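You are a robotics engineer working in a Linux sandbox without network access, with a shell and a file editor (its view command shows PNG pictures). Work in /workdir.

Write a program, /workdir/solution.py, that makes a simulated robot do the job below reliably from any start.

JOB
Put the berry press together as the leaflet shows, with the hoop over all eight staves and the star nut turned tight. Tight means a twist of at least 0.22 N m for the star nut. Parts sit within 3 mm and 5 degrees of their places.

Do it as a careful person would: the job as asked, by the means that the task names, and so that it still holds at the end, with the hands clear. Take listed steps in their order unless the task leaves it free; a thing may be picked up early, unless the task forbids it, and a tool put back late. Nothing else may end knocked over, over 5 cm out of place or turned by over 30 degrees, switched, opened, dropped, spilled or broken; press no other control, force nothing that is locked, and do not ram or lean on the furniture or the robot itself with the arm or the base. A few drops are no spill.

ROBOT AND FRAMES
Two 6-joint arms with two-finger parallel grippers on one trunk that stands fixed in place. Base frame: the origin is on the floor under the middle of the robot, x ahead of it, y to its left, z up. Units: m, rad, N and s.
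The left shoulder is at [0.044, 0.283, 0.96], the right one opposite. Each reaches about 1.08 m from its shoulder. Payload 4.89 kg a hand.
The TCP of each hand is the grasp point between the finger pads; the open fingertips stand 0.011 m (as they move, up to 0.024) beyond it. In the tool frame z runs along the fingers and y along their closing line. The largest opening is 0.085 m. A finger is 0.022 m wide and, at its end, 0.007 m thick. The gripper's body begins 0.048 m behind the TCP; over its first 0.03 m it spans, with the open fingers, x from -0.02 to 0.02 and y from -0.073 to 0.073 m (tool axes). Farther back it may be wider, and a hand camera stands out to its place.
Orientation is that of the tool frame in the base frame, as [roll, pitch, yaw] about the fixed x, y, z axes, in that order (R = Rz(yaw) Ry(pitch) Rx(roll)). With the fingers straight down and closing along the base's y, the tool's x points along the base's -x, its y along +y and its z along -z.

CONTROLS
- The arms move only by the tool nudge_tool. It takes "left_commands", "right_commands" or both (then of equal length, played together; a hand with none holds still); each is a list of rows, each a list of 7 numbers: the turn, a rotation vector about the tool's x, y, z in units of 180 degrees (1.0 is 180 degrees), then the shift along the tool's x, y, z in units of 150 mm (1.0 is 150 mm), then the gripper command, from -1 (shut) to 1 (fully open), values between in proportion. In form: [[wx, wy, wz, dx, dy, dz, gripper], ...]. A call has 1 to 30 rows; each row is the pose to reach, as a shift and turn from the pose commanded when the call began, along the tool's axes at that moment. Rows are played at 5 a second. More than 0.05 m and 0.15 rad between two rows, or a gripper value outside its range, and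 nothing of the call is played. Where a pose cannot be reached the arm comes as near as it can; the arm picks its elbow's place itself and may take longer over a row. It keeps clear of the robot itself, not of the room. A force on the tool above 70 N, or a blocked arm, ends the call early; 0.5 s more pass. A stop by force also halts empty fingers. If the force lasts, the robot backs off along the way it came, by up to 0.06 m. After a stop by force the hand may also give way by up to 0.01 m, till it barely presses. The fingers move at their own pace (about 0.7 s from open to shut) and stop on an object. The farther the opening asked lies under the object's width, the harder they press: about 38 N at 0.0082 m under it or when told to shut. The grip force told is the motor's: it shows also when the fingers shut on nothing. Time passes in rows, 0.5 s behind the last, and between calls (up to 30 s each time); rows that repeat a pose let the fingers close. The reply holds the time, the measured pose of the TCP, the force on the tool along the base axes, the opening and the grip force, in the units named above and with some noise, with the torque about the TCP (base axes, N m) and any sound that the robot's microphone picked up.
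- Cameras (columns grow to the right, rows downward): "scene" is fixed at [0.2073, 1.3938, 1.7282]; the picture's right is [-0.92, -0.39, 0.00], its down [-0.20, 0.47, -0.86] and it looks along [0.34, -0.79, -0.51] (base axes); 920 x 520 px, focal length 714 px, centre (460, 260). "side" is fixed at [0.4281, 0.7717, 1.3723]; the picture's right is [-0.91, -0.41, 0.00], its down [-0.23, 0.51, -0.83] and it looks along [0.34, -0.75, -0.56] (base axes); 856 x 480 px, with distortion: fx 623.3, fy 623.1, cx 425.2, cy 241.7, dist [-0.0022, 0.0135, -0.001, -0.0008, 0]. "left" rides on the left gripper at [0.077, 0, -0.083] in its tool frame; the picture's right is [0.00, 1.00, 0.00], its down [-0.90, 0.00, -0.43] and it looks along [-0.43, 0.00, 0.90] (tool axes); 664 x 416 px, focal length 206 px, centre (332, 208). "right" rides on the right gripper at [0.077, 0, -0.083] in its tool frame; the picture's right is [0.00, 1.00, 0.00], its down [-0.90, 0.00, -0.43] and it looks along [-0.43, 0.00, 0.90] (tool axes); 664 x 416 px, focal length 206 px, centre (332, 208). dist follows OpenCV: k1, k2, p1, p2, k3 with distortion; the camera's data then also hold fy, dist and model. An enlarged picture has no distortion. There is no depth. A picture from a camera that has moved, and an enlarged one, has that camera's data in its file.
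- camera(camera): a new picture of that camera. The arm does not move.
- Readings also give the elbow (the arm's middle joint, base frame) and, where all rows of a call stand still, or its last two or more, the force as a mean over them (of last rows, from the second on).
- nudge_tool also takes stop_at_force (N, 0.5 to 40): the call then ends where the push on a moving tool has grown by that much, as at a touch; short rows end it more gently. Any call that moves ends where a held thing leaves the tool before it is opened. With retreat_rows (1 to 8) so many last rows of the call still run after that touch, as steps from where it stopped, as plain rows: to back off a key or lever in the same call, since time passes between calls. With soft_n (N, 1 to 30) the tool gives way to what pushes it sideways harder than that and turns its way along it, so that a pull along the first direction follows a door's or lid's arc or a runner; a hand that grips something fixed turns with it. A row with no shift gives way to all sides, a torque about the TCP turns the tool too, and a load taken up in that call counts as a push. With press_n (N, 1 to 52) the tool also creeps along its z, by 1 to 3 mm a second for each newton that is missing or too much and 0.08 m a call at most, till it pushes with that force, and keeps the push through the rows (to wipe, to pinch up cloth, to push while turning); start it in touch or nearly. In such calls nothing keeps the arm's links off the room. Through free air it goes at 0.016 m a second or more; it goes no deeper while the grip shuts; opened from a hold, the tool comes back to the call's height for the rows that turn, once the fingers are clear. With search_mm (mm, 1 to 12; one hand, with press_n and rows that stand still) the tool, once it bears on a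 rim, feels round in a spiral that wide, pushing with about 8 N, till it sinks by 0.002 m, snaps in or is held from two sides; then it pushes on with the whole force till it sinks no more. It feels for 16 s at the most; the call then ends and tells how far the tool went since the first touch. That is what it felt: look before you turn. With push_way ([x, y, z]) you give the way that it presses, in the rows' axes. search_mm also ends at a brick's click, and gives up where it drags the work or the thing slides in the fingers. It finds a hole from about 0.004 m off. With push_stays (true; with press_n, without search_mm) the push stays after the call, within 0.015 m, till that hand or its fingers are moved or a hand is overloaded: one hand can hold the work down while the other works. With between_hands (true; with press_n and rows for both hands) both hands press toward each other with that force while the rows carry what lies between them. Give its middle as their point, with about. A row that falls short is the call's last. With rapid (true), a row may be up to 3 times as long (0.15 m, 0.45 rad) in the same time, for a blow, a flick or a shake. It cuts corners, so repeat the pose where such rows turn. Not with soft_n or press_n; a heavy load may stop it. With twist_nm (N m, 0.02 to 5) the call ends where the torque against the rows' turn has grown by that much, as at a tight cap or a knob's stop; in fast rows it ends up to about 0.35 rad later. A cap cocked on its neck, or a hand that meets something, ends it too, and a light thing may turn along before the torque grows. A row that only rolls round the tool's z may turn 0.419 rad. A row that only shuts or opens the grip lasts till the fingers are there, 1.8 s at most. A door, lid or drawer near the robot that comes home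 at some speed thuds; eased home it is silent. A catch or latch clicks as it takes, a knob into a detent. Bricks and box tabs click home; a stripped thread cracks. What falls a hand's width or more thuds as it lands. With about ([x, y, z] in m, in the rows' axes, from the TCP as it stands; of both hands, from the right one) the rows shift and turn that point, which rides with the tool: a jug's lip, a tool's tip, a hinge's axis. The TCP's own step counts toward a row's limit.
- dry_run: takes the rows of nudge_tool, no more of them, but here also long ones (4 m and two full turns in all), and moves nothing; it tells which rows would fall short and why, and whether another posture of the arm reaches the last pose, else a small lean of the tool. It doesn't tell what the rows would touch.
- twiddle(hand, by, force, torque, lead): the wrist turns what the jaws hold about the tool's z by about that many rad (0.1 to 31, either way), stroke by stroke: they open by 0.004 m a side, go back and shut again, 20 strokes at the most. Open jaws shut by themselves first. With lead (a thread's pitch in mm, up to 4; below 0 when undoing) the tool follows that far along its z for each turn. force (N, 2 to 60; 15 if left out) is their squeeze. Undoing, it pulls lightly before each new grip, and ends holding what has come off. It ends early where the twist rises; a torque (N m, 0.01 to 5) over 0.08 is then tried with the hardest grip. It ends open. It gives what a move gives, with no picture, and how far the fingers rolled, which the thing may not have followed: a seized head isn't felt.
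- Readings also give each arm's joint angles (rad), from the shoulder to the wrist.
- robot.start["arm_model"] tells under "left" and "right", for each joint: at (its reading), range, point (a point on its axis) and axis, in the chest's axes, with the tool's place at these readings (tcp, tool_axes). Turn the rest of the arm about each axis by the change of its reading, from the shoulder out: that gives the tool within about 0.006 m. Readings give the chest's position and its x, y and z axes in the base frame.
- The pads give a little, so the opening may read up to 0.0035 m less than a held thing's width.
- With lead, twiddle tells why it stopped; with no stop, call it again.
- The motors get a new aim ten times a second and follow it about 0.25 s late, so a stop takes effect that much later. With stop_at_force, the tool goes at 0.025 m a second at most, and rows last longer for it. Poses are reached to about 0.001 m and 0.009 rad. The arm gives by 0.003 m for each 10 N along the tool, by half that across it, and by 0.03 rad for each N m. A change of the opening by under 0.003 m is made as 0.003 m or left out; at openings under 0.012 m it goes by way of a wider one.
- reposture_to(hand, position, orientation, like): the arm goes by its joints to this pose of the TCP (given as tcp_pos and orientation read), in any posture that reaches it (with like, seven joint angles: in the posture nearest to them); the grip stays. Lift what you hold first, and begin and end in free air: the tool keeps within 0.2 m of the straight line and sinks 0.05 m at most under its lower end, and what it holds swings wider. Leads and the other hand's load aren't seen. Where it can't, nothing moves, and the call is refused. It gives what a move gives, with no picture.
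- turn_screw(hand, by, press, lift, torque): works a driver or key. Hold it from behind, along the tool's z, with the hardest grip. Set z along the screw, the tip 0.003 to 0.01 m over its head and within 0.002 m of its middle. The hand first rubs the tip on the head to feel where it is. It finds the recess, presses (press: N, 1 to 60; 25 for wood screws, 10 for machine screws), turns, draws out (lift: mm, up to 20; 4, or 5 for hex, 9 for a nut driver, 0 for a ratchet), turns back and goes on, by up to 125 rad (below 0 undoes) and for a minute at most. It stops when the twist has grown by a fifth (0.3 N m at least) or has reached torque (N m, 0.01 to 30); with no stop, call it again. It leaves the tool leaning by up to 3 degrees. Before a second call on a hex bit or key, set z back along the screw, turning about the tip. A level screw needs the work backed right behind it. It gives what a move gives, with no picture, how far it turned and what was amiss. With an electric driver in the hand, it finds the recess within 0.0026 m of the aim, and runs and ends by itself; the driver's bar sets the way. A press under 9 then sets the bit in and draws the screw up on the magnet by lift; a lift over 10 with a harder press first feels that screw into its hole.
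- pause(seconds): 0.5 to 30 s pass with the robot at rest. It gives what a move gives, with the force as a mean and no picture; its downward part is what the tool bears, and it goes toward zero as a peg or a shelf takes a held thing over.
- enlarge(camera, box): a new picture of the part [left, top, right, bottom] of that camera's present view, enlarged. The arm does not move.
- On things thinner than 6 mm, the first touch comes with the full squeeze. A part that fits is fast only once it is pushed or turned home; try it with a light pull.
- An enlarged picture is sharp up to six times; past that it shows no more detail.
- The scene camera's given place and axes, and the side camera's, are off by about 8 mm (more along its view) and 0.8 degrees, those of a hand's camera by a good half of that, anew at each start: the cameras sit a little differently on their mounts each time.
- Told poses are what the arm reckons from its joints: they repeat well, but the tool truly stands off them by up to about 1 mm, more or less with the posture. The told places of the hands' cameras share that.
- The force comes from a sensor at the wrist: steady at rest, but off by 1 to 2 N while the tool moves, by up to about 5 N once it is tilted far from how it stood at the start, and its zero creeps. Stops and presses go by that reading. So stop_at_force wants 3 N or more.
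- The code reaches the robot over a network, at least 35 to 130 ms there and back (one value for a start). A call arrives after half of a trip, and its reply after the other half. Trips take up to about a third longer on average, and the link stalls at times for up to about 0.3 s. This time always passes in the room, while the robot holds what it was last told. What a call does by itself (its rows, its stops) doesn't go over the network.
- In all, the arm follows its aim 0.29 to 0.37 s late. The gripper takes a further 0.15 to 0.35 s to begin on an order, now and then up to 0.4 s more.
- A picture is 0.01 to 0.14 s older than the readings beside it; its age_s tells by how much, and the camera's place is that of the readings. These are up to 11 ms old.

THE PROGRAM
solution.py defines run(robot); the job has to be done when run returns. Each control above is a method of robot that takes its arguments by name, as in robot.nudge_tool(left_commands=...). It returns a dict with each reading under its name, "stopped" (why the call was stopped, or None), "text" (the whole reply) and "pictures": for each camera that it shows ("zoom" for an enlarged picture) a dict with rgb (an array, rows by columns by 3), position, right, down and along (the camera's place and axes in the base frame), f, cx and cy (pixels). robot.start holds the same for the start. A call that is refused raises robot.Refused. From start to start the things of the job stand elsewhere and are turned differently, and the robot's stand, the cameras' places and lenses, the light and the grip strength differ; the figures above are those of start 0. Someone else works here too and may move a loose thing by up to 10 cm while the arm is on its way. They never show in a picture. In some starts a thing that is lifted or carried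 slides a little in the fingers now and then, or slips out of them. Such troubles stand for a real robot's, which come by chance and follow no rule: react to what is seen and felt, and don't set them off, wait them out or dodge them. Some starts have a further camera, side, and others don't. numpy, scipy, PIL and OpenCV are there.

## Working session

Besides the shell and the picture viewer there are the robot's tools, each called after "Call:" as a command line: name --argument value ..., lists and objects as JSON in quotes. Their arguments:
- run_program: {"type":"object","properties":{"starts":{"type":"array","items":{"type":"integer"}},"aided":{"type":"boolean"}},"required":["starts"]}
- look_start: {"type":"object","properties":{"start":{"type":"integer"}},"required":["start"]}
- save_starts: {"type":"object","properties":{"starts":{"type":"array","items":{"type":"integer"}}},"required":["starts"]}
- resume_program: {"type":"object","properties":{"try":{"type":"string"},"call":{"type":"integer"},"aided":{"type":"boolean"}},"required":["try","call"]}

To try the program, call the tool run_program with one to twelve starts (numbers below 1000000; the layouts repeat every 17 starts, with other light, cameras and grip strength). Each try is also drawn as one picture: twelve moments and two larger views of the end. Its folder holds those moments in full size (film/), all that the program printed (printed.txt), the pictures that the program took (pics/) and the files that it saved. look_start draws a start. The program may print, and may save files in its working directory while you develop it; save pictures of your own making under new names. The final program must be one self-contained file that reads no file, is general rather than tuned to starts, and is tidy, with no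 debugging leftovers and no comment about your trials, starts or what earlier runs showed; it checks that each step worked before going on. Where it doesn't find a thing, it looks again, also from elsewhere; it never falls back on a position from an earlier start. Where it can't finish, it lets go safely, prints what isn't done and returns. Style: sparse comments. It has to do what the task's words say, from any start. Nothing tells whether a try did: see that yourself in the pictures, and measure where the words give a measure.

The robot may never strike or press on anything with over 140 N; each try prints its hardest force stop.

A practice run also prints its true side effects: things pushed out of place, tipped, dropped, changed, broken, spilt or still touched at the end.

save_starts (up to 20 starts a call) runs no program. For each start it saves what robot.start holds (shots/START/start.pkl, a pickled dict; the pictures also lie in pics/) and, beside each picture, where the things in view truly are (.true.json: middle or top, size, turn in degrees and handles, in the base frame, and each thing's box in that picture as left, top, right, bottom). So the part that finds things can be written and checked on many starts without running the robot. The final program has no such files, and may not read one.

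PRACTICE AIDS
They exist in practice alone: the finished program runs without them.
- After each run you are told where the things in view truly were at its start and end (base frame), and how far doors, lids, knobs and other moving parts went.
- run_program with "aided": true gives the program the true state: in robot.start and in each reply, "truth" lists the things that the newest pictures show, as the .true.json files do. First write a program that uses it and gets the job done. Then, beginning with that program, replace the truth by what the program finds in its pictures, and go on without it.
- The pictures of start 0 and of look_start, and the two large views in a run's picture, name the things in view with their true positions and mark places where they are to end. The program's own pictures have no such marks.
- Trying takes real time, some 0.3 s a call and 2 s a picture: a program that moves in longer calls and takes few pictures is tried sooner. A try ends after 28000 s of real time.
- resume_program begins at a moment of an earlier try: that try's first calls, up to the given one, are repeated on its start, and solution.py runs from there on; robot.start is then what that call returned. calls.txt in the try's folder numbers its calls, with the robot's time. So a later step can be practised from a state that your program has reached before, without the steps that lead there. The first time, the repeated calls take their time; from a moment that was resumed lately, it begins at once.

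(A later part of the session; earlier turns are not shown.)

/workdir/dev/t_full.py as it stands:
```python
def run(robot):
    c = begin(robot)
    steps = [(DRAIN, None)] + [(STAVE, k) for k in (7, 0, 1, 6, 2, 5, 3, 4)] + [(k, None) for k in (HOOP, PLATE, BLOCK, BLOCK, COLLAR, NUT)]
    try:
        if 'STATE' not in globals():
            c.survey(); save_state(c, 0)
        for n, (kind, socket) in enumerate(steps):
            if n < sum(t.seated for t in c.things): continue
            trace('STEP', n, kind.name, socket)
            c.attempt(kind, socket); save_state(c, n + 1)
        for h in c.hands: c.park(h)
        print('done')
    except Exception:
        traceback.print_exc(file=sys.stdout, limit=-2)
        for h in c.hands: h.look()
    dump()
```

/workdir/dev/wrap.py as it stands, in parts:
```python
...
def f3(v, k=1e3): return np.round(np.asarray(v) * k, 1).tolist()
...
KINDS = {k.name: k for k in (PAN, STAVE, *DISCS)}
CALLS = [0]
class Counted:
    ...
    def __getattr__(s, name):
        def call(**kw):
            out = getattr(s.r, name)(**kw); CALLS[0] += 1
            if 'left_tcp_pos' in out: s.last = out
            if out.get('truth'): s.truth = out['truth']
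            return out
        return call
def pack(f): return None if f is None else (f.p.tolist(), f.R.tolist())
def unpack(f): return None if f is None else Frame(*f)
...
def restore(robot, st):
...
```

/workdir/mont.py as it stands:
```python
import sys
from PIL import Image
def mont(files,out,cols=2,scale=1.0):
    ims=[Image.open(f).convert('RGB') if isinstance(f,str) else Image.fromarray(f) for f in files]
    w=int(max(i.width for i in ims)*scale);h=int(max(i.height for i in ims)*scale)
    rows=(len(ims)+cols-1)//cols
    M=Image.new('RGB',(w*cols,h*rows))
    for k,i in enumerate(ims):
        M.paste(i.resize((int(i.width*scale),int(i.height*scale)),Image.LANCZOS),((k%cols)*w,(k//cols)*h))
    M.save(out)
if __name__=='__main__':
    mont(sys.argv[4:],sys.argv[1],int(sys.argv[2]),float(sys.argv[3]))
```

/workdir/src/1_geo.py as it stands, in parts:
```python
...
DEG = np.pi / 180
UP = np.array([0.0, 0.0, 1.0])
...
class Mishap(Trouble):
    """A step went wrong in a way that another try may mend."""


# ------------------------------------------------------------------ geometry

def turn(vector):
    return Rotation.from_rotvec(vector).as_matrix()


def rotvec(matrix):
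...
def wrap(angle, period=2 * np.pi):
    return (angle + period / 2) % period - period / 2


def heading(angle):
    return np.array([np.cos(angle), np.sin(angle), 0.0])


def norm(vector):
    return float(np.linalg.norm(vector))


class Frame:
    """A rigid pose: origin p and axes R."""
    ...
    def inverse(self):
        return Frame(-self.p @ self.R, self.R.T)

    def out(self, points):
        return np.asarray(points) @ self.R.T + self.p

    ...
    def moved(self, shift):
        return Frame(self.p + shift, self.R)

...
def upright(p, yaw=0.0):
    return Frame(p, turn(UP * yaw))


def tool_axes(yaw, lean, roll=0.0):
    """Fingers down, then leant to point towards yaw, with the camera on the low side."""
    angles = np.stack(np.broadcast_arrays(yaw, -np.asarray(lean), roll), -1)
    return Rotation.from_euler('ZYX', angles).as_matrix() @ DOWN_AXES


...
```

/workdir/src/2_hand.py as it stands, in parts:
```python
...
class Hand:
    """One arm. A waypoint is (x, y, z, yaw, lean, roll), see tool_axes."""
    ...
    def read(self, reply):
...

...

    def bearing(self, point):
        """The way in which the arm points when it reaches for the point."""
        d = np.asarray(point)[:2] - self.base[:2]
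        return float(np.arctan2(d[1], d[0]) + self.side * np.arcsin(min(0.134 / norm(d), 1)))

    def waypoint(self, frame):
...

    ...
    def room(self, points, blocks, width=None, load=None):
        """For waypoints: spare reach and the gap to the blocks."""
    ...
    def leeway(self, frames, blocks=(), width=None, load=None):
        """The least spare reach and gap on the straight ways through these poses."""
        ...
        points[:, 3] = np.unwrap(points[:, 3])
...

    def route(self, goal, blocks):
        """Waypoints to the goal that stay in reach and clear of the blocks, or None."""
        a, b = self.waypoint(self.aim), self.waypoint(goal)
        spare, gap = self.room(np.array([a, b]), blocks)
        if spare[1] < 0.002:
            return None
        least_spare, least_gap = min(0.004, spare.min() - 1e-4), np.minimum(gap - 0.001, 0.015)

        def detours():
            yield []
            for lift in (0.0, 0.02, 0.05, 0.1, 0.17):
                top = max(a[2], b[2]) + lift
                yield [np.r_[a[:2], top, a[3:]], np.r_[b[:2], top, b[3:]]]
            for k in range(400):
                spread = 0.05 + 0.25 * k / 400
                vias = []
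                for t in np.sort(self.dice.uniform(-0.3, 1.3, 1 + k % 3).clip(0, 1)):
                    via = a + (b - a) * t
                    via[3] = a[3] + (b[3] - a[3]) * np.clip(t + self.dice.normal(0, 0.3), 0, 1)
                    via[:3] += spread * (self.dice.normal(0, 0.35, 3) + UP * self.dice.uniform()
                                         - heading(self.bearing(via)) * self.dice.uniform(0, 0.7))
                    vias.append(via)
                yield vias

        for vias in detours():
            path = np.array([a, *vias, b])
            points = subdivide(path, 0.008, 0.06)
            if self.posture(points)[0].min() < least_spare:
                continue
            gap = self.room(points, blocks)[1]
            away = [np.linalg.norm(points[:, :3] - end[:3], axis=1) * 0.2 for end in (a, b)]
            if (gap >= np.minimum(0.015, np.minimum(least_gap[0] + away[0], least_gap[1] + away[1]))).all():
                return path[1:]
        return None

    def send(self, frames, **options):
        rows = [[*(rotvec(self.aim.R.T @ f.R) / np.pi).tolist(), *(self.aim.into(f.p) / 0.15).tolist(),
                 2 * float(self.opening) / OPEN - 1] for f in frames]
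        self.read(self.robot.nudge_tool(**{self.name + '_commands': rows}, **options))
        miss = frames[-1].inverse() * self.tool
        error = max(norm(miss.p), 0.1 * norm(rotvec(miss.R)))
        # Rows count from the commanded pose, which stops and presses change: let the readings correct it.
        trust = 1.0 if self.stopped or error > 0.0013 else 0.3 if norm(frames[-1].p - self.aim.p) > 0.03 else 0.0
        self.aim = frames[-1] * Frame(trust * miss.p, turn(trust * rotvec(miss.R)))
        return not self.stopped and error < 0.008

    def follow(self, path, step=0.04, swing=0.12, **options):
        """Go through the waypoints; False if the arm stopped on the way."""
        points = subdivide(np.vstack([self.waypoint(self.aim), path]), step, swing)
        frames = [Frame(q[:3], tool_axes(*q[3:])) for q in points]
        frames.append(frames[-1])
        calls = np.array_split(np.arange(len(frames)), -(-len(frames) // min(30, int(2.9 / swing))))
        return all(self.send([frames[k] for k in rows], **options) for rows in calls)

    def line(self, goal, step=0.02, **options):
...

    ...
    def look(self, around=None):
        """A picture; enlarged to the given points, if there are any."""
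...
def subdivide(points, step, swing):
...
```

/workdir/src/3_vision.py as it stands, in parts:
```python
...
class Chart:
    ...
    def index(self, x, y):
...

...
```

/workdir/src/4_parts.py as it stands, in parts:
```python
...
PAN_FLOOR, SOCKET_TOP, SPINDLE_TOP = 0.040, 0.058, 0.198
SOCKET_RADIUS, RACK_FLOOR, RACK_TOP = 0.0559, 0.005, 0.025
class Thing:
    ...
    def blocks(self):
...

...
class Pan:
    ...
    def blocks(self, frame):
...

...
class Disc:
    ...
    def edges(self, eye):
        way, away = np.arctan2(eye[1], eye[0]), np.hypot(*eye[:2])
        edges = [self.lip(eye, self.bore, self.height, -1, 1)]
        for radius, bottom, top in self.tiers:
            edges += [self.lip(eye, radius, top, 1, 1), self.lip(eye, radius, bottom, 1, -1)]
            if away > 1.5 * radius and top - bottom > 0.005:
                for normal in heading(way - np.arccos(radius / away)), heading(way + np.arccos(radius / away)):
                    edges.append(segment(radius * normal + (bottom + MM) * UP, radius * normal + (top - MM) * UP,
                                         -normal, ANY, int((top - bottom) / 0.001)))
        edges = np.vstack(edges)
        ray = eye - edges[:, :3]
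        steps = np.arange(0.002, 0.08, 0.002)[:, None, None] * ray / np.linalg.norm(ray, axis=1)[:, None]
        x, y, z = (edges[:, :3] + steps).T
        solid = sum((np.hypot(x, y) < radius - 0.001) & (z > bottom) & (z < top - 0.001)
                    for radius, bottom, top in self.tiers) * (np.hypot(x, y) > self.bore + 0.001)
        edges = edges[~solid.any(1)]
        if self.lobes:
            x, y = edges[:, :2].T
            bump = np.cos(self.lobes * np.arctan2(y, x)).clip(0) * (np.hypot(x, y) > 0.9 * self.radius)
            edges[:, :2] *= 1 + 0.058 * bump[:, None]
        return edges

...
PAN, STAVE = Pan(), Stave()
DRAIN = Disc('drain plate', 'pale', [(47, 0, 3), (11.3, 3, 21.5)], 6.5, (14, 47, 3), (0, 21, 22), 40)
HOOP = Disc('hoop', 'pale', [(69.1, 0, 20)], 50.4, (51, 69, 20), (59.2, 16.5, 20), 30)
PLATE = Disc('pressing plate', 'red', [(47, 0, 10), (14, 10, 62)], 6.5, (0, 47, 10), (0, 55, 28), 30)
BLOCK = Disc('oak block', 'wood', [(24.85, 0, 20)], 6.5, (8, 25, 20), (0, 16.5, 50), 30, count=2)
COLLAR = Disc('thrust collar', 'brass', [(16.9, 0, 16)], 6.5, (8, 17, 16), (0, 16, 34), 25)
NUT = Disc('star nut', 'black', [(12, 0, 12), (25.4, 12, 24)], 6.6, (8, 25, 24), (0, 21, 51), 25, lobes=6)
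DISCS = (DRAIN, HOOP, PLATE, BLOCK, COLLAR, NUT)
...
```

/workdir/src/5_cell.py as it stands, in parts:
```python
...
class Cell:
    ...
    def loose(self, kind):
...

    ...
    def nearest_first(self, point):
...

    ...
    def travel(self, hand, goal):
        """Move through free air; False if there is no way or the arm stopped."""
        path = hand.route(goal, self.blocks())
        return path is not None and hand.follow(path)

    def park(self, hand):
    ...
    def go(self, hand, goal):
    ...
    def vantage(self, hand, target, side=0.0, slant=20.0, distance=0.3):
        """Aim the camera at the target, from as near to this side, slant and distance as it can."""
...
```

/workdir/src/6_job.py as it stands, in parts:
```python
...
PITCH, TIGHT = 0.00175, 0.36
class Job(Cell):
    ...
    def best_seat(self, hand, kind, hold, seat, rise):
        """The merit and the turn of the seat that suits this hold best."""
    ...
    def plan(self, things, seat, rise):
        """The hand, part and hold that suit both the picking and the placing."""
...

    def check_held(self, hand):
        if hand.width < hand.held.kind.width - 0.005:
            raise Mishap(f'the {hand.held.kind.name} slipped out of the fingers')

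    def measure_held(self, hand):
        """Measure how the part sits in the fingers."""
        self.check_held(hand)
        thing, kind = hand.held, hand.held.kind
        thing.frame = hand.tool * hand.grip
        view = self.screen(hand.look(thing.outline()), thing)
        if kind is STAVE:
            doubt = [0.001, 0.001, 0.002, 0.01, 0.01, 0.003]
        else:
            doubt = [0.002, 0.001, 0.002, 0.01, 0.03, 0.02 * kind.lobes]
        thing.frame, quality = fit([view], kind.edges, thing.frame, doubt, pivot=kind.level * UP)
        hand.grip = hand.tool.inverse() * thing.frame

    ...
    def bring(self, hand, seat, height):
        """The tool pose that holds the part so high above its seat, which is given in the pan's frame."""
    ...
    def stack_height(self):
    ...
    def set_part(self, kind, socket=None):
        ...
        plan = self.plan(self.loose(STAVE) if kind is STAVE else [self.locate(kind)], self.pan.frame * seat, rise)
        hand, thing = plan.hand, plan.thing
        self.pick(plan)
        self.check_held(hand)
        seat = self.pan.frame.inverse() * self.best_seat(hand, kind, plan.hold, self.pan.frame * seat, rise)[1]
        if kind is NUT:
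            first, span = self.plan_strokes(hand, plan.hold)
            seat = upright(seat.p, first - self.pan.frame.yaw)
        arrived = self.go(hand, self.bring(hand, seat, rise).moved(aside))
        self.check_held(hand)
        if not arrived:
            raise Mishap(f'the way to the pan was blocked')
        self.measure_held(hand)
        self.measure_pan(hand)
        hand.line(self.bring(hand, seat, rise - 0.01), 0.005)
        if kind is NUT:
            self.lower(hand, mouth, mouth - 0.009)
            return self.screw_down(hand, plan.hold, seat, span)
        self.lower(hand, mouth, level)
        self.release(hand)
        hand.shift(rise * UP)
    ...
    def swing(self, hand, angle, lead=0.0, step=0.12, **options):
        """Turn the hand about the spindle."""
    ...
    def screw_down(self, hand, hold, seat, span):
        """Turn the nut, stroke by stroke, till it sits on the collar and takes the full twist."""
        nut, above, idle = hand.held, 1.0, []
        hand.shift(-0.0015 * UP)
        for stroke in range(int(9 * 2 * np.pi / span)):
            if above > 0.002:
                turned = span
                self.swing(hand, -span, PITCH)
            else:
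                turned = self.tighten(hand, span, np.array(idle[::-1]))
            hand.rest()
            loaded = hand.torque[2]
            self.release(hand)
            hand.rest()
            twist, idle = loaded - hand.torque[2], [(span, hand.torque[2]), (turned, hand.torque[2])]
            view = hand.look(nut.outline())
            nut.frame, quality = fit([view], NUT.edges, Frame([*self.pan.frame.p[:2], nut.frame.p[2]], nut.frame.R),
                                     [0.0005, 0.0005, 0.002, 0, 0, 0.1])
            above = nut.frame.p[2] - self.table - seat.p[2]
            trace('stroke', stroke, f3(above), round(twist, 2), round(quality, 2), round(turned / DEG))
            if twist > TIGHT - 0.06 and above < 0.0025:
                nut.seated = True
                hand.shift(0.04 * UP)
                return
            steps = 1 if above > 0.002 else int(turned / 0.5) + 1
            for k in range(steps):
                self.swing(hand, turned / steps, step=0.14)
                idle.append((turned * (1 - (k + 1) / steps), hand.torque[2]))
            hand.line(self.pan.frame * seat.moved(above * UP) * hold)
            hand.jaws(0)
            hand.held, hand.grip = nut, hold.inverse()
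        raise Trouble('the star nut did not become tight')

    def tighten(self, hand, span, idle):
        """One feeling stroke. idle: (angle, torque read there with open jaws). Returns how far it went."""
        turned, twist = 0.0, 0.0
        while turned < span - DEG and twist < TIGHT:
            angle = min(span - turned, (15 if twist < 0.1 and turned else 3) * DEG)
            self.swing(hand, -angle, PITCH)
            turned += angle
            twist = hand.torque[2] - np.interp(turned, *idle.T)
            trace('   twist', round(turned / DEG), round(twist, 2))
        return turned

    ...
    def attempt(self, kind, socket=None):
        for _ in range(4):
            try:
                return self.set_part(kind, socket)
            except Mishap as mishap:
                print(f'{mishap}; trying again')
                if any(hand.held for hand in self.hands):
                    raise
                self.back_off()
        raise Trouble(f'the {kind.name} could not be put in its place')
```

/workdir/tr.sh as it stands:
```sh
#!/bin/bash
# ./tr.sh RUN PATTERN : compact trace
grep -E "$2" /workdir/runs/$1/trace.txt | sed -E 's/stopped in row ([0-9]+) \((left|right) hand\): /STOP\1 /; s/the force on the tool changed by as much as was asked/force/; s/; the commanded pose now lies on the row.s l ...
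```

```bash
cd /workdir && for s in 9 4 5 8; do echo "== $s"; grep -E "^stroke|   twist" runs/016_start$s/trace.txt | awk '/twist/{printf "%s:%s ", $2,$3} /^stroke/{if($2>9)print "| "$0; }' | tail -7; done;  ./tr.sh 016_start9 "screw_down|tighten" 170 | tail -22
```

```text
== 9
3:0.06 18:-0.04 33:0.02 48:-0.04 63:0.02 78:0.02 93:0.0 108:0.04 123:0.04 138:0.06 153:-0.02 168:0.05 180:-0.03 | stroke 10 0.9 -0.04 0.73 180
3:0.05 18:0.01 33:0.01 48:-0.03 63:0.04 78:0.02 93:0.09 108:0.03 123:0.02 138:0.01 153:0.04 168:-0.04 180:0.02 | stroke 11 0.4 0.02 0.77 180
3:0.07 18:0.1 21:0.15 24:0.15 27:0.18 30:0.27 33:0.27 36:0.43 | stroke 12 -0.1 0.24 0.79 36
3:0.21 6:0.3 9:0.49 | stroke 13 -0.1 0.22 0.79 9
3:0.33 6:0.21 9:0.28 12:0.43 | stroke 14 -0.2 0.28 0.77 12
3:0.34 6:0.27 9:0.24 12:0.35 15:0.49 | stroke 15 -0.1 0.2 0.74 15
3:0.31 6:0.33 9:0.29 12:0.1 15:0.33 18:0.34 21:0.76 | stroke 16 -0.2 0.74 0.76 21
== 4
3:-0.03 18:-0.02 33:0.08 48:-0.0 63:0.12 66:0.11 69:0.04 84:-0.02 99:0.06 114:0.07 129:0.07 144:0.02 159:0.04 174:-0.05 180:0.03 | stroke 10 1.0 -0.08 0.8 180
3:0.04 18:-0.01 33:-0.07 48:-0.01 63:0.0 78:0.06 93:0.05 108:0.01 123:0.08 138:0.05 153:0.02 168:0.06 180:0.08 | stroke 11 -0.0 0.01 0.72 180
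3:0.11 6:0.2 9:0.05 24:0.29 27:0.4 | stroke 12 0.1 0.57 0.62 27
== 5
3:0.06 18:0.06 33:0.06 48:0.01 63:0.03 78:0.05 93:0.04 108:0.04 123:0.03 138:-0.03 153:-0.01 168:-0.04 180:-0.04 | stroke 10 1.2 -0.02 0.81 180
3:0.03 18:0.09 33:0.07 48:0.08 63:0.08 78:0.05 93:0.04 108:0.03 123:0.03 138:0.06 153:0.06 168:0.04 180:0.09 | stroke 11 0.2 0.05 0.81 180
3:0.08 18:0.18 21:0.19 24:0.2 27:0.23 30:0.3 33:0.37 | stroke 12 0.1 0.23 0.85 33
3:0.37 | stroke 13 0.2 0.13 0.73 3
3:0.33 6:0.36 | stroke 14 0.3 0.15 0.78 6
3:0.37 | stroke 15 0.2 0.15 0.78 3
3:0.48 | stroke 16 0.1 0.4 0.76 3
== 8
3:-0.04 18:0.03 33:-0.0 48:0.04 63:-0.03 78:0.01 93:-0.03 108:0.06 123:0.09 138:0.06 153:-0.02 168:0.03 180:0.03 | stroke 10 0.8 0.06 0.82 180
3:-0.01 18:0.02 33:0.04 48:0.02 63:-0.0 78:-0.01 93:0.02 108:0.0 123:0.05 138:0.03 153:0.03 168:0.05 180:0.16 | stroke 11 -0.2 0.06 0.84 180
3:0.06 18:0.17 21:0.3 24:0.21 27:0.46 | stroke 12 0.3 0.13 0.87 27
3:0.39 | stroke 13 0.1 0.29 0.71 3
3:0.46 | stroke 14 0.1 0.02 0.81 3
3:0.65 | stroke 15 -0.1 0.29 0.77 3
3:0.66 | stroke 16 -0.1 0.32 0.78 3
 fit screw_down [109] q 0.77 at [566.1,-50.0,919.4] moved [0.0,0.3,1.1] [0.0,-0.0,2.47]
489 r screw_down/swing t 866.0 n 3 at [567.8,-54.2,950.0] err [0.5,-0.8,1.2] [-0.36,-0.53,-0.39] F [-0.9,0.5,0.5] T [-0.05,-0.13,-0.04] w 59.7 
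490 r set_part/screw_down t 867.0 n 2 at [567.9,-54.3,949.9] err [0.0,-0.2,0.1] [0.39,0.05,-0.09] F [-0.7,0.5,0.3] T [-0.02,-0.1,-0.01] w 59.7 
491 r screw_down/jaws t 869.1 n 5 at [567.6,-54.5,950.0] err [-0.3,-0.4,0.2] [0.3,0.31,-0.02] F [-4.1,-3.9,1.7] T [-0.04,-0.13,0.1] w 53.7 
492 r tighten/swing t 870.1 n 2 at [567.1,-53.6,949.9] err [-0.6,0.6,0.1] [0.28,0.39,0.57] F [-4.0,0.6,0.5] T [0.01,-0.05,0.31] w 53.7 
493 r tighten/swing t 871.1 n 2 at [566.7,-53.1,949.6] err [-0.7,1.1,-0.2] [0.27,0.26,0.65] F [-3.2,2.4,0.1] T [-0.12,0.12,0.25] w 53.2 
494 r tighten/swing t 872.2 n 2 at [566.8,-53.2,949.1] err [0.3,-0.1,-0.5] [0.15,0.14,0.07] F [-2.4,2.1,0.4] T [0.03,0.09,0.23] w 52.9 
495 r tighten/swing t 873.2 n 2 at [566.6,-53.7,949.1] err [0.2,-0.6,-0.5] [0.07,-0.09,-0.12] F [-4.2,0.6,0.8] T [0.12,-0.33,0.35] w 52.1 
496 r tighten/swing t 874.3 n 2 at [566.5,-53.9,949.0] err [0.3,-0.8,-0.6] [0.17,0.02,0.69] F [-3.1,1.8,0.6] T [0.0,-0.37,0.49] w 52.1 
 fit screw_down [110] q 0.74 at [566.2,-49.9,919.5] moved [0.1,0.2,0.9] [-0.0,0.0,4.59]
501 r screw_down/swing t 880.2 n 3 at [568.4,-54.2,950.0] err [-0.1,-0.1,0.9] [0.04,-0.1,-0.15] F [-0.1,0.3,-0.1] T [0.0,-0.02,0.01] w 59.7 
502 r set_part/screw_down t 881.2 n 2 at [567.7,-53.8,950.0] err [-0.2,0.3,0.1] [-0.33,0.02,0.3] F [-1.0,0.4,-0.1] T [-0.02,-0.13,-0.04] w 59.7 
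503 r screw_down/jaws t 883.3 n 5 at [567.5,-53.9,950.1] err [-0.4,0.2,0.2] [-0.35,0.07,0.15] F [-2.1,-0.4,0.8] T [0.08,-0.43,0.19] w 54.0 
504 r tighten/swing t 884.3 n 2 at [567.2,-53.4,949.9] err [-0.5,0.8,0.0] [-0.21,0.02,0.7] F [0.0,3.3,0.4] T [-0.05,-0.01,0.32] w 53.7 
505 r tighten/swing t 885.4 n 2 at [566.6,-53.2,949.6] err [-0.8,1.0,-0.3] [0.08,0.05,0.58] F [0.3,4.8,0.2] T [-0.05,0.09,0.34] w 53.7 
506 r tighten/swing t 886.4 n 2 at [566.5,-53.3,949.3] err [0.1,-0.1,-0.3] [-0.1,-0.08,-0.07] F [-0.6,4.0,0.4] T [0.0,0.03,0.3] w 53.2 
507 r tighten/swing t 887.4 n 2 at [566.6,-53.0,949.0] err [0.3,0.2,-0.6] [0.01,-0.06,-0.45] F [-0.8,4.6,0.7] T [0.06,-0.12,0.11] w 52.4 
508 r tighten/swing t 888.5 n 2 at [566.3,-54.1,949.2] err [0.2,-0.9,-0.4] [-0.13,-0.44,0.09] F [0.5,0.7,0.0] T [-0.05,0.33,0.34] w 52.1 
509 r tighten/swing t 890.4 n 2 at [566.1,-53.6,949.2] err [0.2,-0.4,-0.3] [-0.16,-0.23,0.32] F [-1.9,1.6,-0.3] T [0.01,0.16,0.35] w 52.4 
510 r tighten/swing t 891.4 n 2 at [565.9,-53.2,949.5] err [0.1,-0.1,-0.0] [-0.29,0.16,1.09] F [-0.6,4.6,-0.4] T [-0.13,0.11,0.77] w 52.4 
 fit screw_down [111] q 0.76 at [566.1,-49.9,919.5] moved [0.0,0.3,0.4] [0.0,0.0,1.43]
515 r set_part/screw_down t 898.1 n 4 at [566.4,-54.3,990.4] err [0.6,-0.1,0.1] [-0.11,0.0,0.0] F [-0.4,0.7,0.0] T [-0.06,-0.05,-0.03] w 58.9 
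```

```bash
cd /workdir && cat dev/off.py; grep -n "fit" runs/016_start9/trace.txt | tail -24 | head -8 | cut -c1-150; grep -h "pick/jaws" runs/016_start*/trace.txt | grep -oE "w 5[1-5]\.[0-9]" | sort | uniq -c
```

```text
import glob, pickle, sys, numpy as np, cv2
sys.path.insert(0,'/workdir')
from mont import mont
exec(''.join(open(f).read() for f in sorted(glob.glob('/workdir/src/[0-9]*.py'))))
def f3(v,k=1e3): return np.round(np.asarray(v)*k,1).tolist()
class FH:
    def __init__(s,e): s.name=e['hand']; s.mount=Frame(*e['mount']); s.teal=e['teal']; s.held=None
def load(run):
    return pickle.load(open(f'/workdir/runs/{run}/log.pkl','rb'))
def rgb(e): return cv2.imdecode(np.frombuffer(e['jpg'],np.uint8),1)
def view(e,h=None):
    h=h or FH(e); h.tool=Frame(*e['tool']); h.width=e['width']
    return View(dict(rgb=rgb(e),f=e['f'],cx=e['cx'],cy=e['cy']),h)
def dots(im,uv,col=(0,255,0)):
    for u,v in uv: cv2.circle(im,(int((u-.5)*16),int((v-.5)*16)),10,col,-1,cv2.LINE_AA,4)
    return im
def show(L,ns,out='/tmp/m.png',cols=3,scale=.8,which=-1,over=True):
    ims=[]
    for n in ns:
        e=L[n]; im=rgb(e).copy()
        if e['fits'] and over:
            for f in ([e['fits'][which]] if which is not None else e['fits']): dots(im,f['uv'])
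        cv2.putText(im,f"{n} {e['caller']} {[round(f['q'],2) for f in e['fits']][-4:]}",(4,16),0,.55,(255,255,0),1,cv2.LINE_AA)
        ims.append(cv2.resize(im,(664,int(im.shape[0]*664/im.shape[1])),interpolation=cv2.INTER_AREA))
    mont(ims,out,cols,scale)
if __name__=='__main__':
    L=load(sys.argv[1]); ns=eval(sys.argv[2]); show(L,ns,cols=int(sys.argv[3]) if len(sys.argv)>3 else 3,scale=float(sys.argv[4]) if len(sys.argv)>4 else .8,over=len(sys.argv)<6)
299:   fit measure_pan [88] q 1.00 at [565.6, -50.4, 740.0] moved [-0.4, 0.0, -0.2] [0.0, 0.0, 0.0]
300:   fit measure_pan [88] q 0.96 at [565.7, -50.4, 739.9] moved [0.0, 0.0, -0.0] [0.0, 0.0, 0.0]
307:   fit confirm [89] q 0.95 at [565.3, -50.8, 903.4] moved [-1.0, -0.2, 0.2] [-0.0, -0.27, -0.0]
311:   fit pick [92] q 0.78 at [641.0, -388.0, 740.0] moved [-0.3, 0.2, 0.1] [0.0, 0.0, 0.0]
318:   fit measure_held [93] q 0.81 at [566.2, -50.4, 951.2] moved [-0.7, -0.2, 0.0] [0.02, 0.59, -0.06]
319:   fit measure_pan [94] q 1.00 at [566.3, -50.1, 740.1] moved [0.7, 0.3, 0.2] [0.0, 0.0, 0.0]
320:   fit measure_pan [94] q 0.88 at [566.4, -50.0, 740.1] moved [0.1, 0.1, 0.1] [0.0, 0.0, 0.03]
327:   fit screw_down [95] q 0.69 at [565.8, -50.2, 929.3] moved [-0.0, -0.6, -0.3] [-0.0, -0.0, -0.1]
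      1 w 53.1
      1 w 53.2
      2 w 53.6
      2 w 53.9
      2 w 54.0
```

```bash
cd /workdir && python3 dev/off.py 016_start9 "[91,92,93,95,107,111]" 3 0.8 no
```

```text
(no output)
```

View /tmp/m.png

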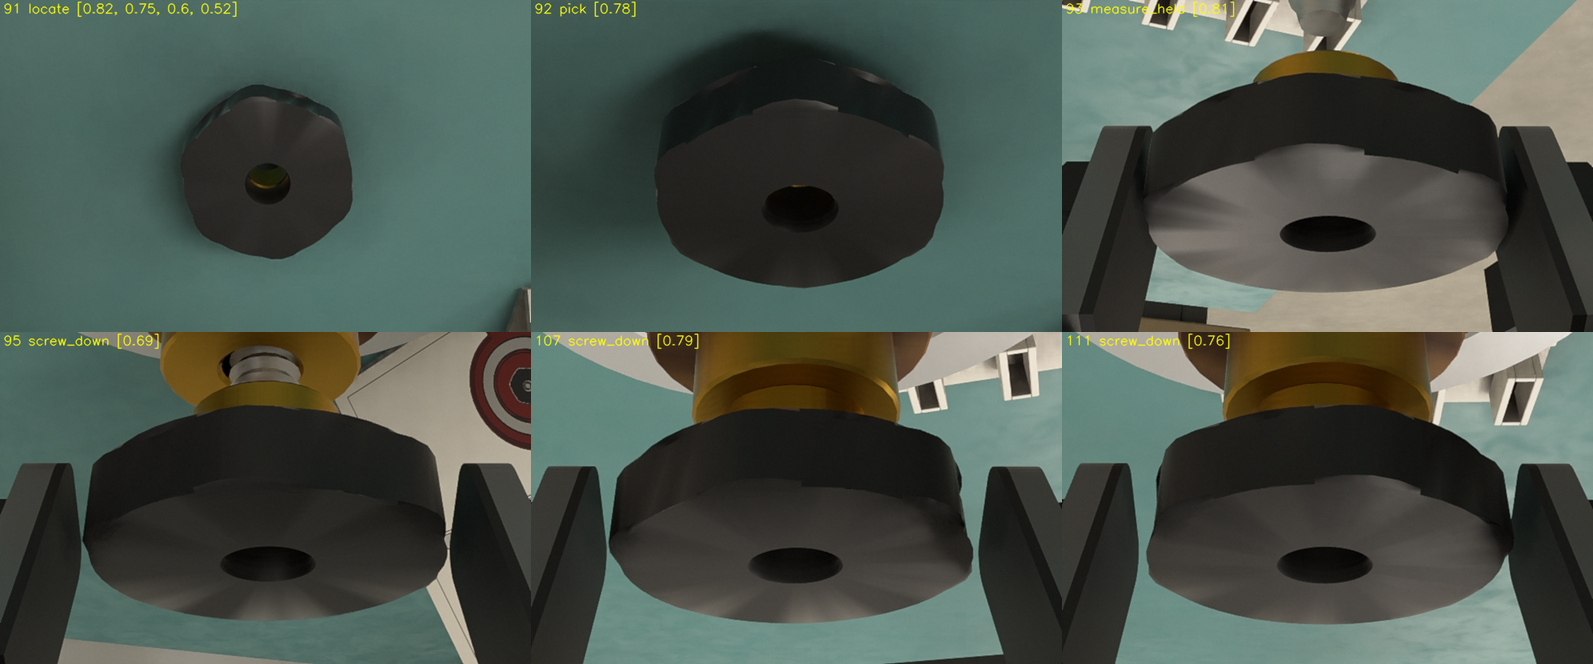

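```bash
cd /workdir && ./tr.sh 016_start10 "." 170 | tail -5;  ./tr.sh 016_start2 "." 170 | tail -3; cat /tmp/plan.py | head -60; ./tr.sh 016_start7 "." 150 | sed -n '/STEP 0/,/STEP 1/p' | head -14
```

```text
 fit pick [24] q 0.88 at [858.8,290.1,744.3] moved [-0.1,0.0,0.2] [0.0,0.0,0.15]
61 l set_part/pick t 109.4 n 2 at [858.9,297.0,863.4] err [-0.0,0.1,0.2] [0.2,-0.08,-0.07] F [0.4,1.0,0.0] T [-0.13,0.03,-0.02] w 22.4 
62 l set_part/pick t 111.5 n 7 at [859.0,296.9,838.3] err [0.1,-0.0,0.1] [0.2,-0.08,-0.07] F [0.3,1.2,0.3] T [-0.15,0.03,-0.01] w 22.4 {'saf': 8} 
63 l pick/jaws t 113.6 n 5 at [859.0,296.9,838.3] err [0.1,-0.0,0.1] [0.2,-0.08,-0.07] F [0.7,0.9,0.3] T [-0.12,0.07,-0.04] w 8.1 
64 l set_part/pick t 115.3 n 5 at [858.7,296.9,868.9] err [-0.2,-0.0,0.7] [0.2,-0.08,-0.07] F [0.3,1.6,-0.4] T [-0.22,0.02,-0.03] w 8.1 
80 l set_part/pick t 156.8 n 7 at [859.2,248.2,838.9] err [0.2,0.5,-0.5] [0.09,0.02,0.05] F [0.8,-0.7,0.6] T [0.17,0.1,0.01] w 22.0 {'saf': 8} 
81 l pick/jaws t 159.0 n 5 at [859.2,248.2,838.9] err [0.2,0.5,-0.5] [0.09,0.02,0.05] F [0.6,-1.0,0.5] T [0.21,0.08,0.02] w 8.0 
82 l set_part/pick t 160.8 n 5 at [859.3,248.3,868.9] err [0.3,0.6,-0.5] [0.09,0.02,0.05] F [0.2,-1.4,0.7] T [0.29,0.03,0.04] w 8.0 
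exec(open('/workdir/dev/off.py').read().split("if __name__")[0])
import json,time
class R: pass
NAMES={'drain plate':DRAIN,'basket hoop':HOOP,'pressing plate':PLATE,'oak block':BLOCK,'thrust collar':COLLAR,'star nut':NUT,'oak stave':STAVE}
def make(s):
    r=R(); r.start=pickle.load(open(f'/workdir/shots/{s}/start.pkl','rb'))
    j=Job(r); seen={}
    for s2 in (s,s+17,s+34):
      for f in glob.glob(f'/workdir/shots/{s2}/pics/*.true.json'):
        for t in json.load(open(f))['things']: seen[(t['name'],tuple(t['centre']))]=t
      if s2==s: own=dict(seen)
    seen=own
    st=np.array([k[1] for k in seen if k[0]=='oak stave'])
    ax=[(.7665,.05),(.7165,.05),(.8665,0),(.6665,.15),(.7165,0),(.7665,.05),(.8165,.1),(.7665,.05),(.7665,0),(.5665,-.05),(.8665,.05),(.7665,-.05),(.8165,.05),(.8165,.05),(.8165,.05),(.8165,.1),(.7665,0)][s%17]
    j.pan=Thing(PAN,upright([*ax,.74])); j.things=[j.pan]; j.fixtures=[Block(0,0,.74,9)]
    for (n,c),t in seen.items():
        if n in NAMES and n!='oak stave': j.things.append(Thing(NAMES[n],upright([c[0],c[1],.74])))
    for i in range(4):
        for k in range(2):
            j.things.append(Thing(STAVE,upright([ax[0]-.0995+.046*i,ax[1]+.17+.07*k,.745])))
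            j.fixtures.append(Block(*j.things[-1].frame.p[:2],.765,.005,.004,.018,0))
    return j
def lean(h): return round(np.arccos(-h.R[2,2])/DEG)
if __name__=='__main__':
  for s in range(17):
    j=make(s); out=[]; t0=time.time()
    for kind in (DRAIN,STAVE,HOOP,PLATE,BLOCK,BLOCK,COLLAR,NUT):
        if kind is STAVE:
            for k in (7,0,1,6,2,5,3,4):
                seats=[j.socket(k)*upright([0,0,0],f) for f in(0,np.pi)]
                try: p=j.plan(j.loose(STAVE),seats,.04)
                except Trouble: out.append(f's{k}:NONE'); continue
                m,seat=j.best_seat(p.hand,STAVE,p.hold,seats,.04)
                out.append(f's{k}{p.hand.name[0]}{lean(p.hold) if lean(p.hold)!=30 else ""}'); p.thing.frame=seat; p.thing.seated=True
            continue
        if not j.loose(kind): out.append(kind.name[:4]+'?'); continue
        level=PAN_FLOOR+.073 if kind is HOOP else j.stack_height(); rise=SPINDLE_TOP+.012-level
        seats=[upright(j.pan.frame.out(level*UP),y*DEG) for y in range(0,360,10)]
        try: p=j.plan(j.loose(kind)[:1],seats,rise)
        except Trouble: out.append(kind.name[:4]+':NONE'); j.loose(kind)[0].frame=seats[0]; j.loose(kind)[0].seated=True; continue
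        m,seat=j.best_seat(p.hand,kind,p.hold,seats,rise)
        out.append(f'{kind.name[:4]}:{p.hand.name[0]}{lean(p.hold)}({m:.1f})'); p.thing.frame=seat; p.thing.seated=True
    print(s,' '.join(out),round(time.time()-t0,1))
STEP 0 drain plate None
38 r vantage/park t 68.7 n 13 at [579.2,-294.9,1035.6] err [-0.5,-0.1,-0.4] [0.24,-0.01,-0.09] F [0.1,0.9,-0.2] T [-0.11,0.0,-0.03] w 85.1 
39 r vantage/park t 71.8 n 12 at [419.2,-559.9,1120.3] err [-0.7,0.1,0.2] [-0.03,-0.17,-0.01] F [-0.2,0.2,0.3] T [-0.02,-0.01,-0.01] w 85.1 
40 l locate/vantage t 74.3 n 9 at [620.3,403.1,928.5] err [0.2,-0.3,-0.2] [0.08,0.04,0.18] F [-0.7,-0.4,-0.6] T [0.08,-0.14,0.01] w 85.1 
43 l set_part/pick t 76.8 n 6 at [610.3,402.2,816.9] err [-0.2,-0.2,0.4] [-0.08,0.05,0.06] F [-0.4,-0.1,-1.9] T [0.12,-0.25,0.04] w 39.6 
 fit pick [20] q 0.01 at [619.2,403.8,740.1] moved [0.1,-0.1,-0.0] [0.0,0.0,0.0]
45 l locate/vantage t 78.8 n 6 at [619.6,403.6,929.2] err [0.3,-0.3,0.6] [0.07,0.1,-0.18] F [-0.3,0.0,-0.6] T [0.06,-0.11,-0.02] w 39.6 
47 l locate/vantage t 80.4 n 3 at [615.8,479.8,928.5] err [-0.1,0.5,-0.2] [-0.06,0.07,0.02] F [0.3,-0.2,-0.7] T [0.06,-0.02,0.0] w 39.6 
50 l set_part/pick t 82.8 n 6 at [607.0,475.8,816.4] err [-0.1,-0.7,-0.1] [-0.31,0.02,-0.04] F [-0.7,0.1,-2.2] T [0.11,-0.31,-0.03] w 39.6 
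 fit pick [24] q 0.80 at [615.0,479.3,740.8] moved [-0.4,-0.1,0.7] [0.0,0.0,0.0]
52 l set_part/pick t 84.1 n 2 at [607.0,476.1,796.6] err [0.2,-0.2,-0.6] [-0.03,-0.12,-0.09] F [-0.3,-0.4,-1.9] T [0.16,-0.23,0.02] w 39.6 
53 l set_part/pick t 86.2 n 7 at [607.0,476.3,771.8] err [0.2,-0.0,-0.4] [-0.03,-0.12,-0.09] F [-0.4,0.2,-1.7] T [0.09,-0.23,-0.04] w 39.6 {'saf': 8} 
54 l pick/jaws t 88.3 n 5 at [607.0,476.3,771.8] err [0.2,-0.0,-0.4] [-0.11,-0.15,-0.04] F [-0.1,0.1,-1.2] T [0.07,-0.2,0.0] w 23.1 
55 l set_part/pick t 90.0 n 5 at [606.9,475.9,802.2] err [0.1,-0.4,0.0] [-0.03,-0.12,-0.09] F [-0.5,-0.2,-3.1] T [0.17,-0.3,-0.01] w 23.1 
```

```bash
cd /workdir && cat > dev/dry.py <<'E'
# offline: planning + routing through the whole job from a saved state (no pictures, no contact)
exec(open('/workdir/dev/off.py').read().split("if __name__")[0])
import time
src=open('/workdir/dev/wrap.py').read()
exec(src[src.index('KINDS ='):src.index('CALLS = [0]')]); CALLS=[0]
exec(src[src.index('def pack('):src.index('TRACE =')])
def trace(*a): pass
class FR:
    start={'left_tcp_pos':0}
def fake_read(self,reply):
    self.tool=self.aim; self.width=self.opening; self.stopped=None; self.force=self.torque=np.zeros(3)
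Hand.read=fake_read
def fake_send(self,frames,**o):
    self.aim=frames[-1]; self.read(None); self.rows=getattr(self,'rows',0)+len(frames)
    if self.held is not None or self.opening==0: self.width=getattr(self,'hw',0)
    return True
Hand.send=fake_send
def state(run,tag): return restore(FR(),eval(open(f'/workdir/runs/{run}/state_{tag}.txt').read()))
def lean(h): return round(np.arccos(-h.R[2,2])/DEG)
E
cat > /tmp/d1.py <<'E'
exec(open('/workdir/dev/dry.py').read())
j=state('016_start10',1)
seat = upright([0, 0, 0], 7 * np.pi / 4) * Frame([SOCKET_RADIUS, 0, PAN_FLOOR]); rise=.031
p=j.plan(j.loose(STAVE), j.pan.frame*seat, rise)
h=p.hand; print(h.name,lean(p.hold),f3(p.frame.p), p.merit)
tool=p.frame*p.hold
for z in (0,.03,.06,.09,.12,.15): print(z, f3(h.leeway([tool.moved(z*UP)])[0]))
m,s=j.best_seat(h,STAVE,p.hold,j.pan.frame*seat,rise)
goal=(s*p.hold).moved(rise*UP)
for z in (0,.03,.06,.09,.12,.15): print(z, f3(h.leeway([goal.moved(z*UP)])[0]))
print(h.waypoint(tool).round(2),h.waypoint(goal).round(2))
h.held,h.grip=p.thing,p.hold.inverse(); h.aim=tool.moved(.03*UP); h.opening=0; h.width=.008
print(h.room(np.array([h.waypoint(h.aim),h.waypoint(goal)]),j.blocks()))
t=time.time(); print(h.route(goal,j.blocks()), time.time()-t)
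E
python3 /tmp/d1.py
```

```text
left 30 [858.7, 290.1, 744.2] 6.254545294202165
0 119.2
0.03 114.3
0.06 108.2
0.09 100.9
0.12 92.5
0.15 82.9
0 8.0
0.03 2.5
0.06 -4.1
0.09 -11.8
0.12 -20.4
0.15 -30.1
[ 0.86  0.3   0.84 -1.59  0.52  0.  ] [0.9  0.01 0.9  0.79 0.52 0.  ]
(array([0.11432805, 0.00801009]), array([0.00979202, 0.013     ]))
[[ 8.78535302e-01  3.41827126e-01  1.11788095e+00 -1.59225913e+00
   5.23598776e-01  4.44089210e-16]
 [ 7.58831195e-01  1.81791672e-01  1.22601303e+00 -1.59225913e+00
   5.23598776e-01  4.44089210e-16]
 [ 7.92715598e-01 -2.05924339e-02  9.24943895e-01  7.85497156e-01
   5.23598776e-01  0.00000000e+00]
 [ 9.00616531e-01  5.63492726e-03  9.04707087e-01  7.85497156e-01
   5.23598776e-01  0.00000000e+00]] 1.4332301616668701
```

```bash
cd /workdir && python3 - <<'E'
s=open('src/2_hand.py').read()
a=s.index("    def route(self"); b=s.index("    def send(self")
s=s[:a]+'''    def route(self, goal, blocks):
        """Waypoints to the goal that stay in reach and clear of the blocks, or None."""
        a, b = self.waypoint(self.aim), self.waypoint(goal)
        spares, gaps = self.room(np.array([a, b]), blocks)
        if spares[1] < 0.002:
            return None

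        def advance(p, q):
            """The free part of the straight way from p to q, and whether that is all of it."""
            points = subdivide([p, q], 0.008, 0.06)
            spare, gap = self.room(points, blocks)
            margin = np.min([least - 0.001 + 0.2 * np.linalg.norm(points[:, :3] - end[:3], axis=1)
                             for end, least in zip((a, b), gaps)], 0)
            free = (spare >= min(0.004, spares.min() - 1e-4)) & (gap >= np.minimum(margin, 0.015))
            return points[:np.r_[free, False].argmin()], free.all()

        for lift in (None, 0.0, 0.02, 0.05, 0.1):
            vias = [] if lift is None else [np.r_[q[:2], max(a[2], b[2]) + lift, q[3:]] for q in (a, b)]
            if all(advance(p, q)[1] for p, q in zip([a, *vias], [*vias, b])):
                return np.array([*vias, b])
        path = self.explore(a, b, advance)
        return path and np.array(self.shorten(path, advance)[1:])

    def explore(self, a, b, advance):
        """Grow random trees from both ends till they meet."""
        def grow(tree, goal):
            path = min(tree, key=lambda path: norm((path[-1] - goal) * np.repeat([1, 0.06], 3)))
            points, whole = advance(path[-1], goal)
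            if len(points):
                path = path + [points[-1 if whole else len(points) * 3 // 4]]
                tree.append(path)
            return path, whole

        trees = [[a]], [[b]]
        for k in range(1200):
            via = a + (b - a) * self.dice.uniform(-0.3, 1.3, 2).clip(0, 1).repeat(3)
            via[:3] += self.dice.uniform(0.03, 0.3) * (self.dice.normal(0, 0.35, 3) + self.dice.uniform(0, 0.7) * UP
                                                      - self.dice.uniform(0, 0.7) * heading(self.bearing(via)))
            near, _ = grow(trees[k % 2], via)
            far, joined = grow(trees[1 - k % 2], near[-1])
            if joined:
                return (near + far[-2::-1])[::1 - 2 * (k % 2)]
        return None

    def shorten(self, path, advance):
        for _ in range(80):
            ends = np.sort(self.dice.uniform(0, len(path) - 1, 2))
            (i, p), (j, q) = [(int(t), path[int(t)] + (path[int(t) + 1] - path[int(t)]) * (t % 1)) for t in ends]
            if i < j and advance(p, q)[1]:
                path = path[:i + 1] + [p, q] + path[j + 1:]
        short, i = [path[0]], 0
        while i < len(path) - 1:
            i = next((j for j in range(len(path) - 1, i + 1, -1) if advance(path[i], path[j])[1]), i + 1)
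            short.append(path[i])
        return short

'''+s[b:]
s=s.replace('''        points = subdivide(np.vstack([self.waypoint(self.aim), path]), step, swing)
        frames = [Frame(q[:3], tool_axes(*q[3:])) for q in points]
        frames.append(frames[-1])
''','''        points = [self.waypoint(self.aim)]
        for corner in path:
            if abs(corner - points[-1]).max() > 1e-6 or len(path) == 1:
                points += [*subdivide([points[-1], corner], step, swing), corner]
        frames = [Frame(q[:3], tool_axes(*q[3:])) for q in points[1:]]
''')
open('src/2_hand.py','w').write(s)
s=open('src/4_parts.py').read()
s=s.replace("bump = np.cos(self.lobes * np.arctan2(y, x)).clip(0)","bump = np.sin(self.lobes * np.arctan2(y, x)).clip(0)")
s=s.replace("(8, 25, 24), (0, 21, 51), 25, lobes=6)","(8, 25, 24), (0, 21, 52), 25, lobes=6)")
open('src/4_parts.py','w').write(s)
E
cat > /tmp/d2.py <<'E'
exec(open('/workdir/dev/dry.py').read())
for run in sys.argv[1:]:
  j=state(run,0); out=[]
  steps = [(DRAIN, None)] + [(STAVE, k) for k in (7, 0, 1, 6, 2, 5, 3, 4)] + [(k, None) for k in (HOOP, PLATE, BLOCK, BLOCK, COLLAR, NUT)]
  for kind,socket in steps:
    t0=time.time()
    if kind is STAVE:
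        seat = upright([0, 0, 0], socket * np.pi / 4) * Frame([SOCKET_RADIUS, 0, PAN_FLOOR]); clear, aside = SOCKET_TOP, 0.01 * (j.pan.frame * seat).R[:, 0]
    else:
        seat = Frame((PAN_FLOOR + STAVE.height - 0.017 if kind is HOOP else j.stack_height()) * UP); clear, aside = SPINDLE_TOP, 0*UP
    rise=clear+.013-seat.p[2]
    if not j.loose(kind): out.append('?'); continue
    p=j.plan(j.loose(kind)[:8 if kind is STAVE else 1], j.pan.frame*seat, rise); h=p.hand
    p.thing.frame=p.frame; h.opening=h.width=kind.width+kind.play
    ok1=j.go(h,(p.frame*p.hold).moved(.045*UP))
    h.held,h.grip=p.thing,p.hold.inverse(); h.opening=0; h.width=h.hw=kind.width; h.aim=(p.frame*p.hold).moved(.03*UP)
    s=j.best_seat(h,kind,p.hold,j.pan.frame*seat,rise)[1]
    path=h.route((s*p.hold).moved(rise*UP+aside),j.blocks())
    out.append(f"{kind.name[:2] if socket is None else socket}{h.name[0]}{'' if ok1 else '!'}:"+('NONE' if path is None else f'{len(path)},{(path[:,2].max()-.74)*100:.0f}')+(f'({time.time()-t0:.0f}s)' if time.time()-t0>2 else ''))
    h.aim=(s*p.hold).moved(rise*UP); h.held=None; h.opening=h.width=kind.width+.008; p.thing.frame=s; p.thing.seated=True
  print(run,' '.join(out))
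E
python3 /tmp/d2.py 016_start10 016_start2 016_start6 016_start9 016_start3
```

```text
016_start10 drl:3,26 7l:NONE 0l:3,21 1l:3,21 6l:4,21 2l:3,17 5l:4,17 3l:4,20 4l:5,18 hor:3,26 prl:3,30 oar:3,26 oal:3,26 thr:3,26 str:3,26
016_start2 drl:3,26 7r:3,20 0l:NONE 1l:2,26 6l:4,22 2l:3,21 5l:3,17 3l:2,18 4l:4,19 hor:3,26 prl:3,30 oar:3,26 oar:3,26 thr:3,26 str:3,26
016_start6 drl:3,26 7l:3,22 0l:4,21 1l:4,22 6l:4,20 2l:5,17 5l:3,17 3l:4,19 4l:4,23 hor:3,26 prl:3,30 oal:3,26 oar:3,26 thr:3,26 str:3,26
016_start9 drl:3,26 7l:3,35 0l:4,20 1l:5,22 6l:5,31 2l:5,17 5l:3,17 3l:4,17 4l:5,20 hor:3,26 prl:3,30 oar:3,26 oar:3,26 thr:3,26 str:3,26
016_start3 drl:3,26 7l:3,22 0l:5,19 1l:3,22 6l:4,21 2l:5,20 5l:4,17 3l:2,18 4l:4,22 hor:3,26 prl:3,30 oar:3,26 oar:3,26 thr:3,26 str:3,26
```

```bash
cd /workdir && cat > /tmp/d1.py <<'E'
exec(open('/workdir/dev/dry.py').read())
j=state('016_start10',1)
seat = upright([0, 0, 0], 7 * np.pi / 4) * Frame([SOCKET_RADIUS, 0, PAN_FLOOR]); rise=.031
p=j.plan(j.loose(STAVE), j.pan.frame*seat, rise)
h=p.hand
tool=p.frame*p.hold
m,s=j.best_seat(h,STAVE,p.hold,j.pan.frame*seat,rise)
goal=(s*p.hold).moved(rise*UP+0.01 * (j.pan.frame * seat).R[:, 0])
h.held,h.grip=p.thing,p.hold.inverse(); h.aim=tool.moved(.03*UP); h.opening=0; h.width=.008
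print(h.room(np.array([h.waypoint(h.aim),h.waypoint(goal)]),j.blocks()))
t=time.time(); print(h.route(goal,j.blocks()), time.time()-t)
E
python3 /tmp/d1.py
```

```text
(array([ 0.11432805, -0.0017571 ]), array([0.00979202, 0.013     ]))
None 0.0010461807250976562
```

```bash
cd /workdir && python3 - <<'E'
s=open('src/5_cell.py').read()
s=s.replace('''        """Move through free air; False if there is no way or the arm stopped."""
        path = hand.route(goal, self.blocks())
        return path is not None and hand.follow(path)
''','''        """Move through free air; False if there is no way."""
        path = hand.route(goal, self.blocks())
        if path is not None and not hand.follow(path):
            hand.check_held()
            raise Mishap(f'the {hand.name} arm stopped on its way')
        return path is not None
''')
open('src/5_cell.py','w').write(s)
s=open('src/2_hand.py').read()
s=s.replace('''    def bearing(self, point):''','''    def check_held(self):
        if self.held and self.width < self.held.kind.width - 0.005:
            thing, self.held = self.held, None
            thing.frame = self.tool * self.grip
            raise Slip(thing)

    def bearing(self, point):''')
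open('src/2_hand.py','w').write(s)
s=open('src/1_geo.py').read()
s=s.replace('''    """A step went wrong in a way that another try may mend."""
''','''    """A step went wrong in a way that another try may mend."""


class Slip(Mishap):

    def __init__(self, thing):
        super().__init__(f'the {thing.kind.name} slipped out of the fingers')
        self.thing = thing
''')
open('src/1_geo.py','w').write(s)
s=open('src/6_job.py').read()
a=s.index("    def check_held(self"); b=s.index("    def measure_held(self")
s=s[:a]+s[b:]
s=s.replace("self.check_held(hand)","hand.check_held()")
s=s.replace('''        arrived = self.go(hand, self.bring(hand, seat, rise).moved(aside))
        hand.check_held()
        if not arrived:
            raise Mishap(f'the way to the pan was blocked')
''','''        if not any(self.go(hand, self.bring(hand, seat, rise).moved(offset)) for offset in (aside, 0 * UP)):
            raise Mishap('there is no way to the pan')
''')
s=s.replace("(15 if twist < 0.1 and turned else 3)","(10 if twist < 0.1 and turned else 2.5)")
s=s.replace('''            steps = 1 if above > 0.002 else int(turned / 0.5) + 1
            for k in range(steps):
                self.swing(hand, turned / steps, step=0.14)
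                idle.append((turned * (1 - (k + 1) / steps), hand.torque[2]))
            hand.line(self.pan.frame * seat.moved(above * UP) * hold)
''','''            steps = int(turned / (30 * DEG) + 0.01)
            for count in [steps] if above > 0.002 else [1] * steps:
                self.swing(hand, count * 30 * DEG, step=0.14)
                turned -= count * 30 * DEG
                idle.append((turned, hand.torque[2]))
            hand.line(self.pan.frame * seat.moved(above * UP) * upright([0, 0, 0], -turned) * hold)
''')
s=s.replace('''        nut, above, idle = hand.held, 1.0, []''','''        nut, above, idle, turned = hand.held, 1.0, [], 0.0''')
s=s.replace("turned = self.tighten(hand, span, np.array(idle[::-1]))","turned = self.tighten(hand, turned, span, np.array(idle[::-1]))")
s=s.replace('''    def tighten(self, hand, span, idle):''','''    def tighten(self, hand, turned, span, idle):''')
s=s.replace('''        turned, twist = 0.0, 0.0
        while turned < span - DEG and twist < TIGHT:
            angle = min(span - turned, (10 if twist < 0.1 and turned else 2.5) * DEG)''','''        twist = 0.1
        while turned < span - 0.001 and twist < TIGHT:
            angle = min(span - turned, (10 if twist < 0.1 else 2.5) * DEG)''')
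s=s.replace("round(turned / DEG))\n            if twist","round(turned / DEG), f3(gap))\n            if twist").replace("            loaded = hand.torque[2]\n","            loaded, gap = hand.torque[2], hand.width\n")
s=s.replace('''            except Mishap as mishap:
                print(f'{mishap}; trying again')
''','''            except Mishap as mishap:
                print(f'{mishap}; trying again')
                if isinstance(mishap, Slip):
                    thing = mishap.thing
                    hand = self.nearest_first(thing.frame.p)[0]
                    hand = min(self.hands, key=lambda h: norm(h.tool.p - thing.frame.p))
                    trace('SLIP', thing.kind.name, f3(thing.frame.p), hand.reply['text'].split('sound')[-1][:80])
                    hand.look()
                    thing.frame = upright([*thing.frame.p[:2], self.table])
                    hand.opening = 0.06
                    if thing.kind is STAVE:
                        self.things.remove(thing)
                        for side in (50, 0, -60):
                            self.vantage(hand, thing.frame.p, side, 20, 0.33) and hand.look()
                        raise
''')
open('src/6_job.py','w').write(s)
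E
./mk.sh dev/wrap.py dev/t_full.py
```

```text
(no output)
```

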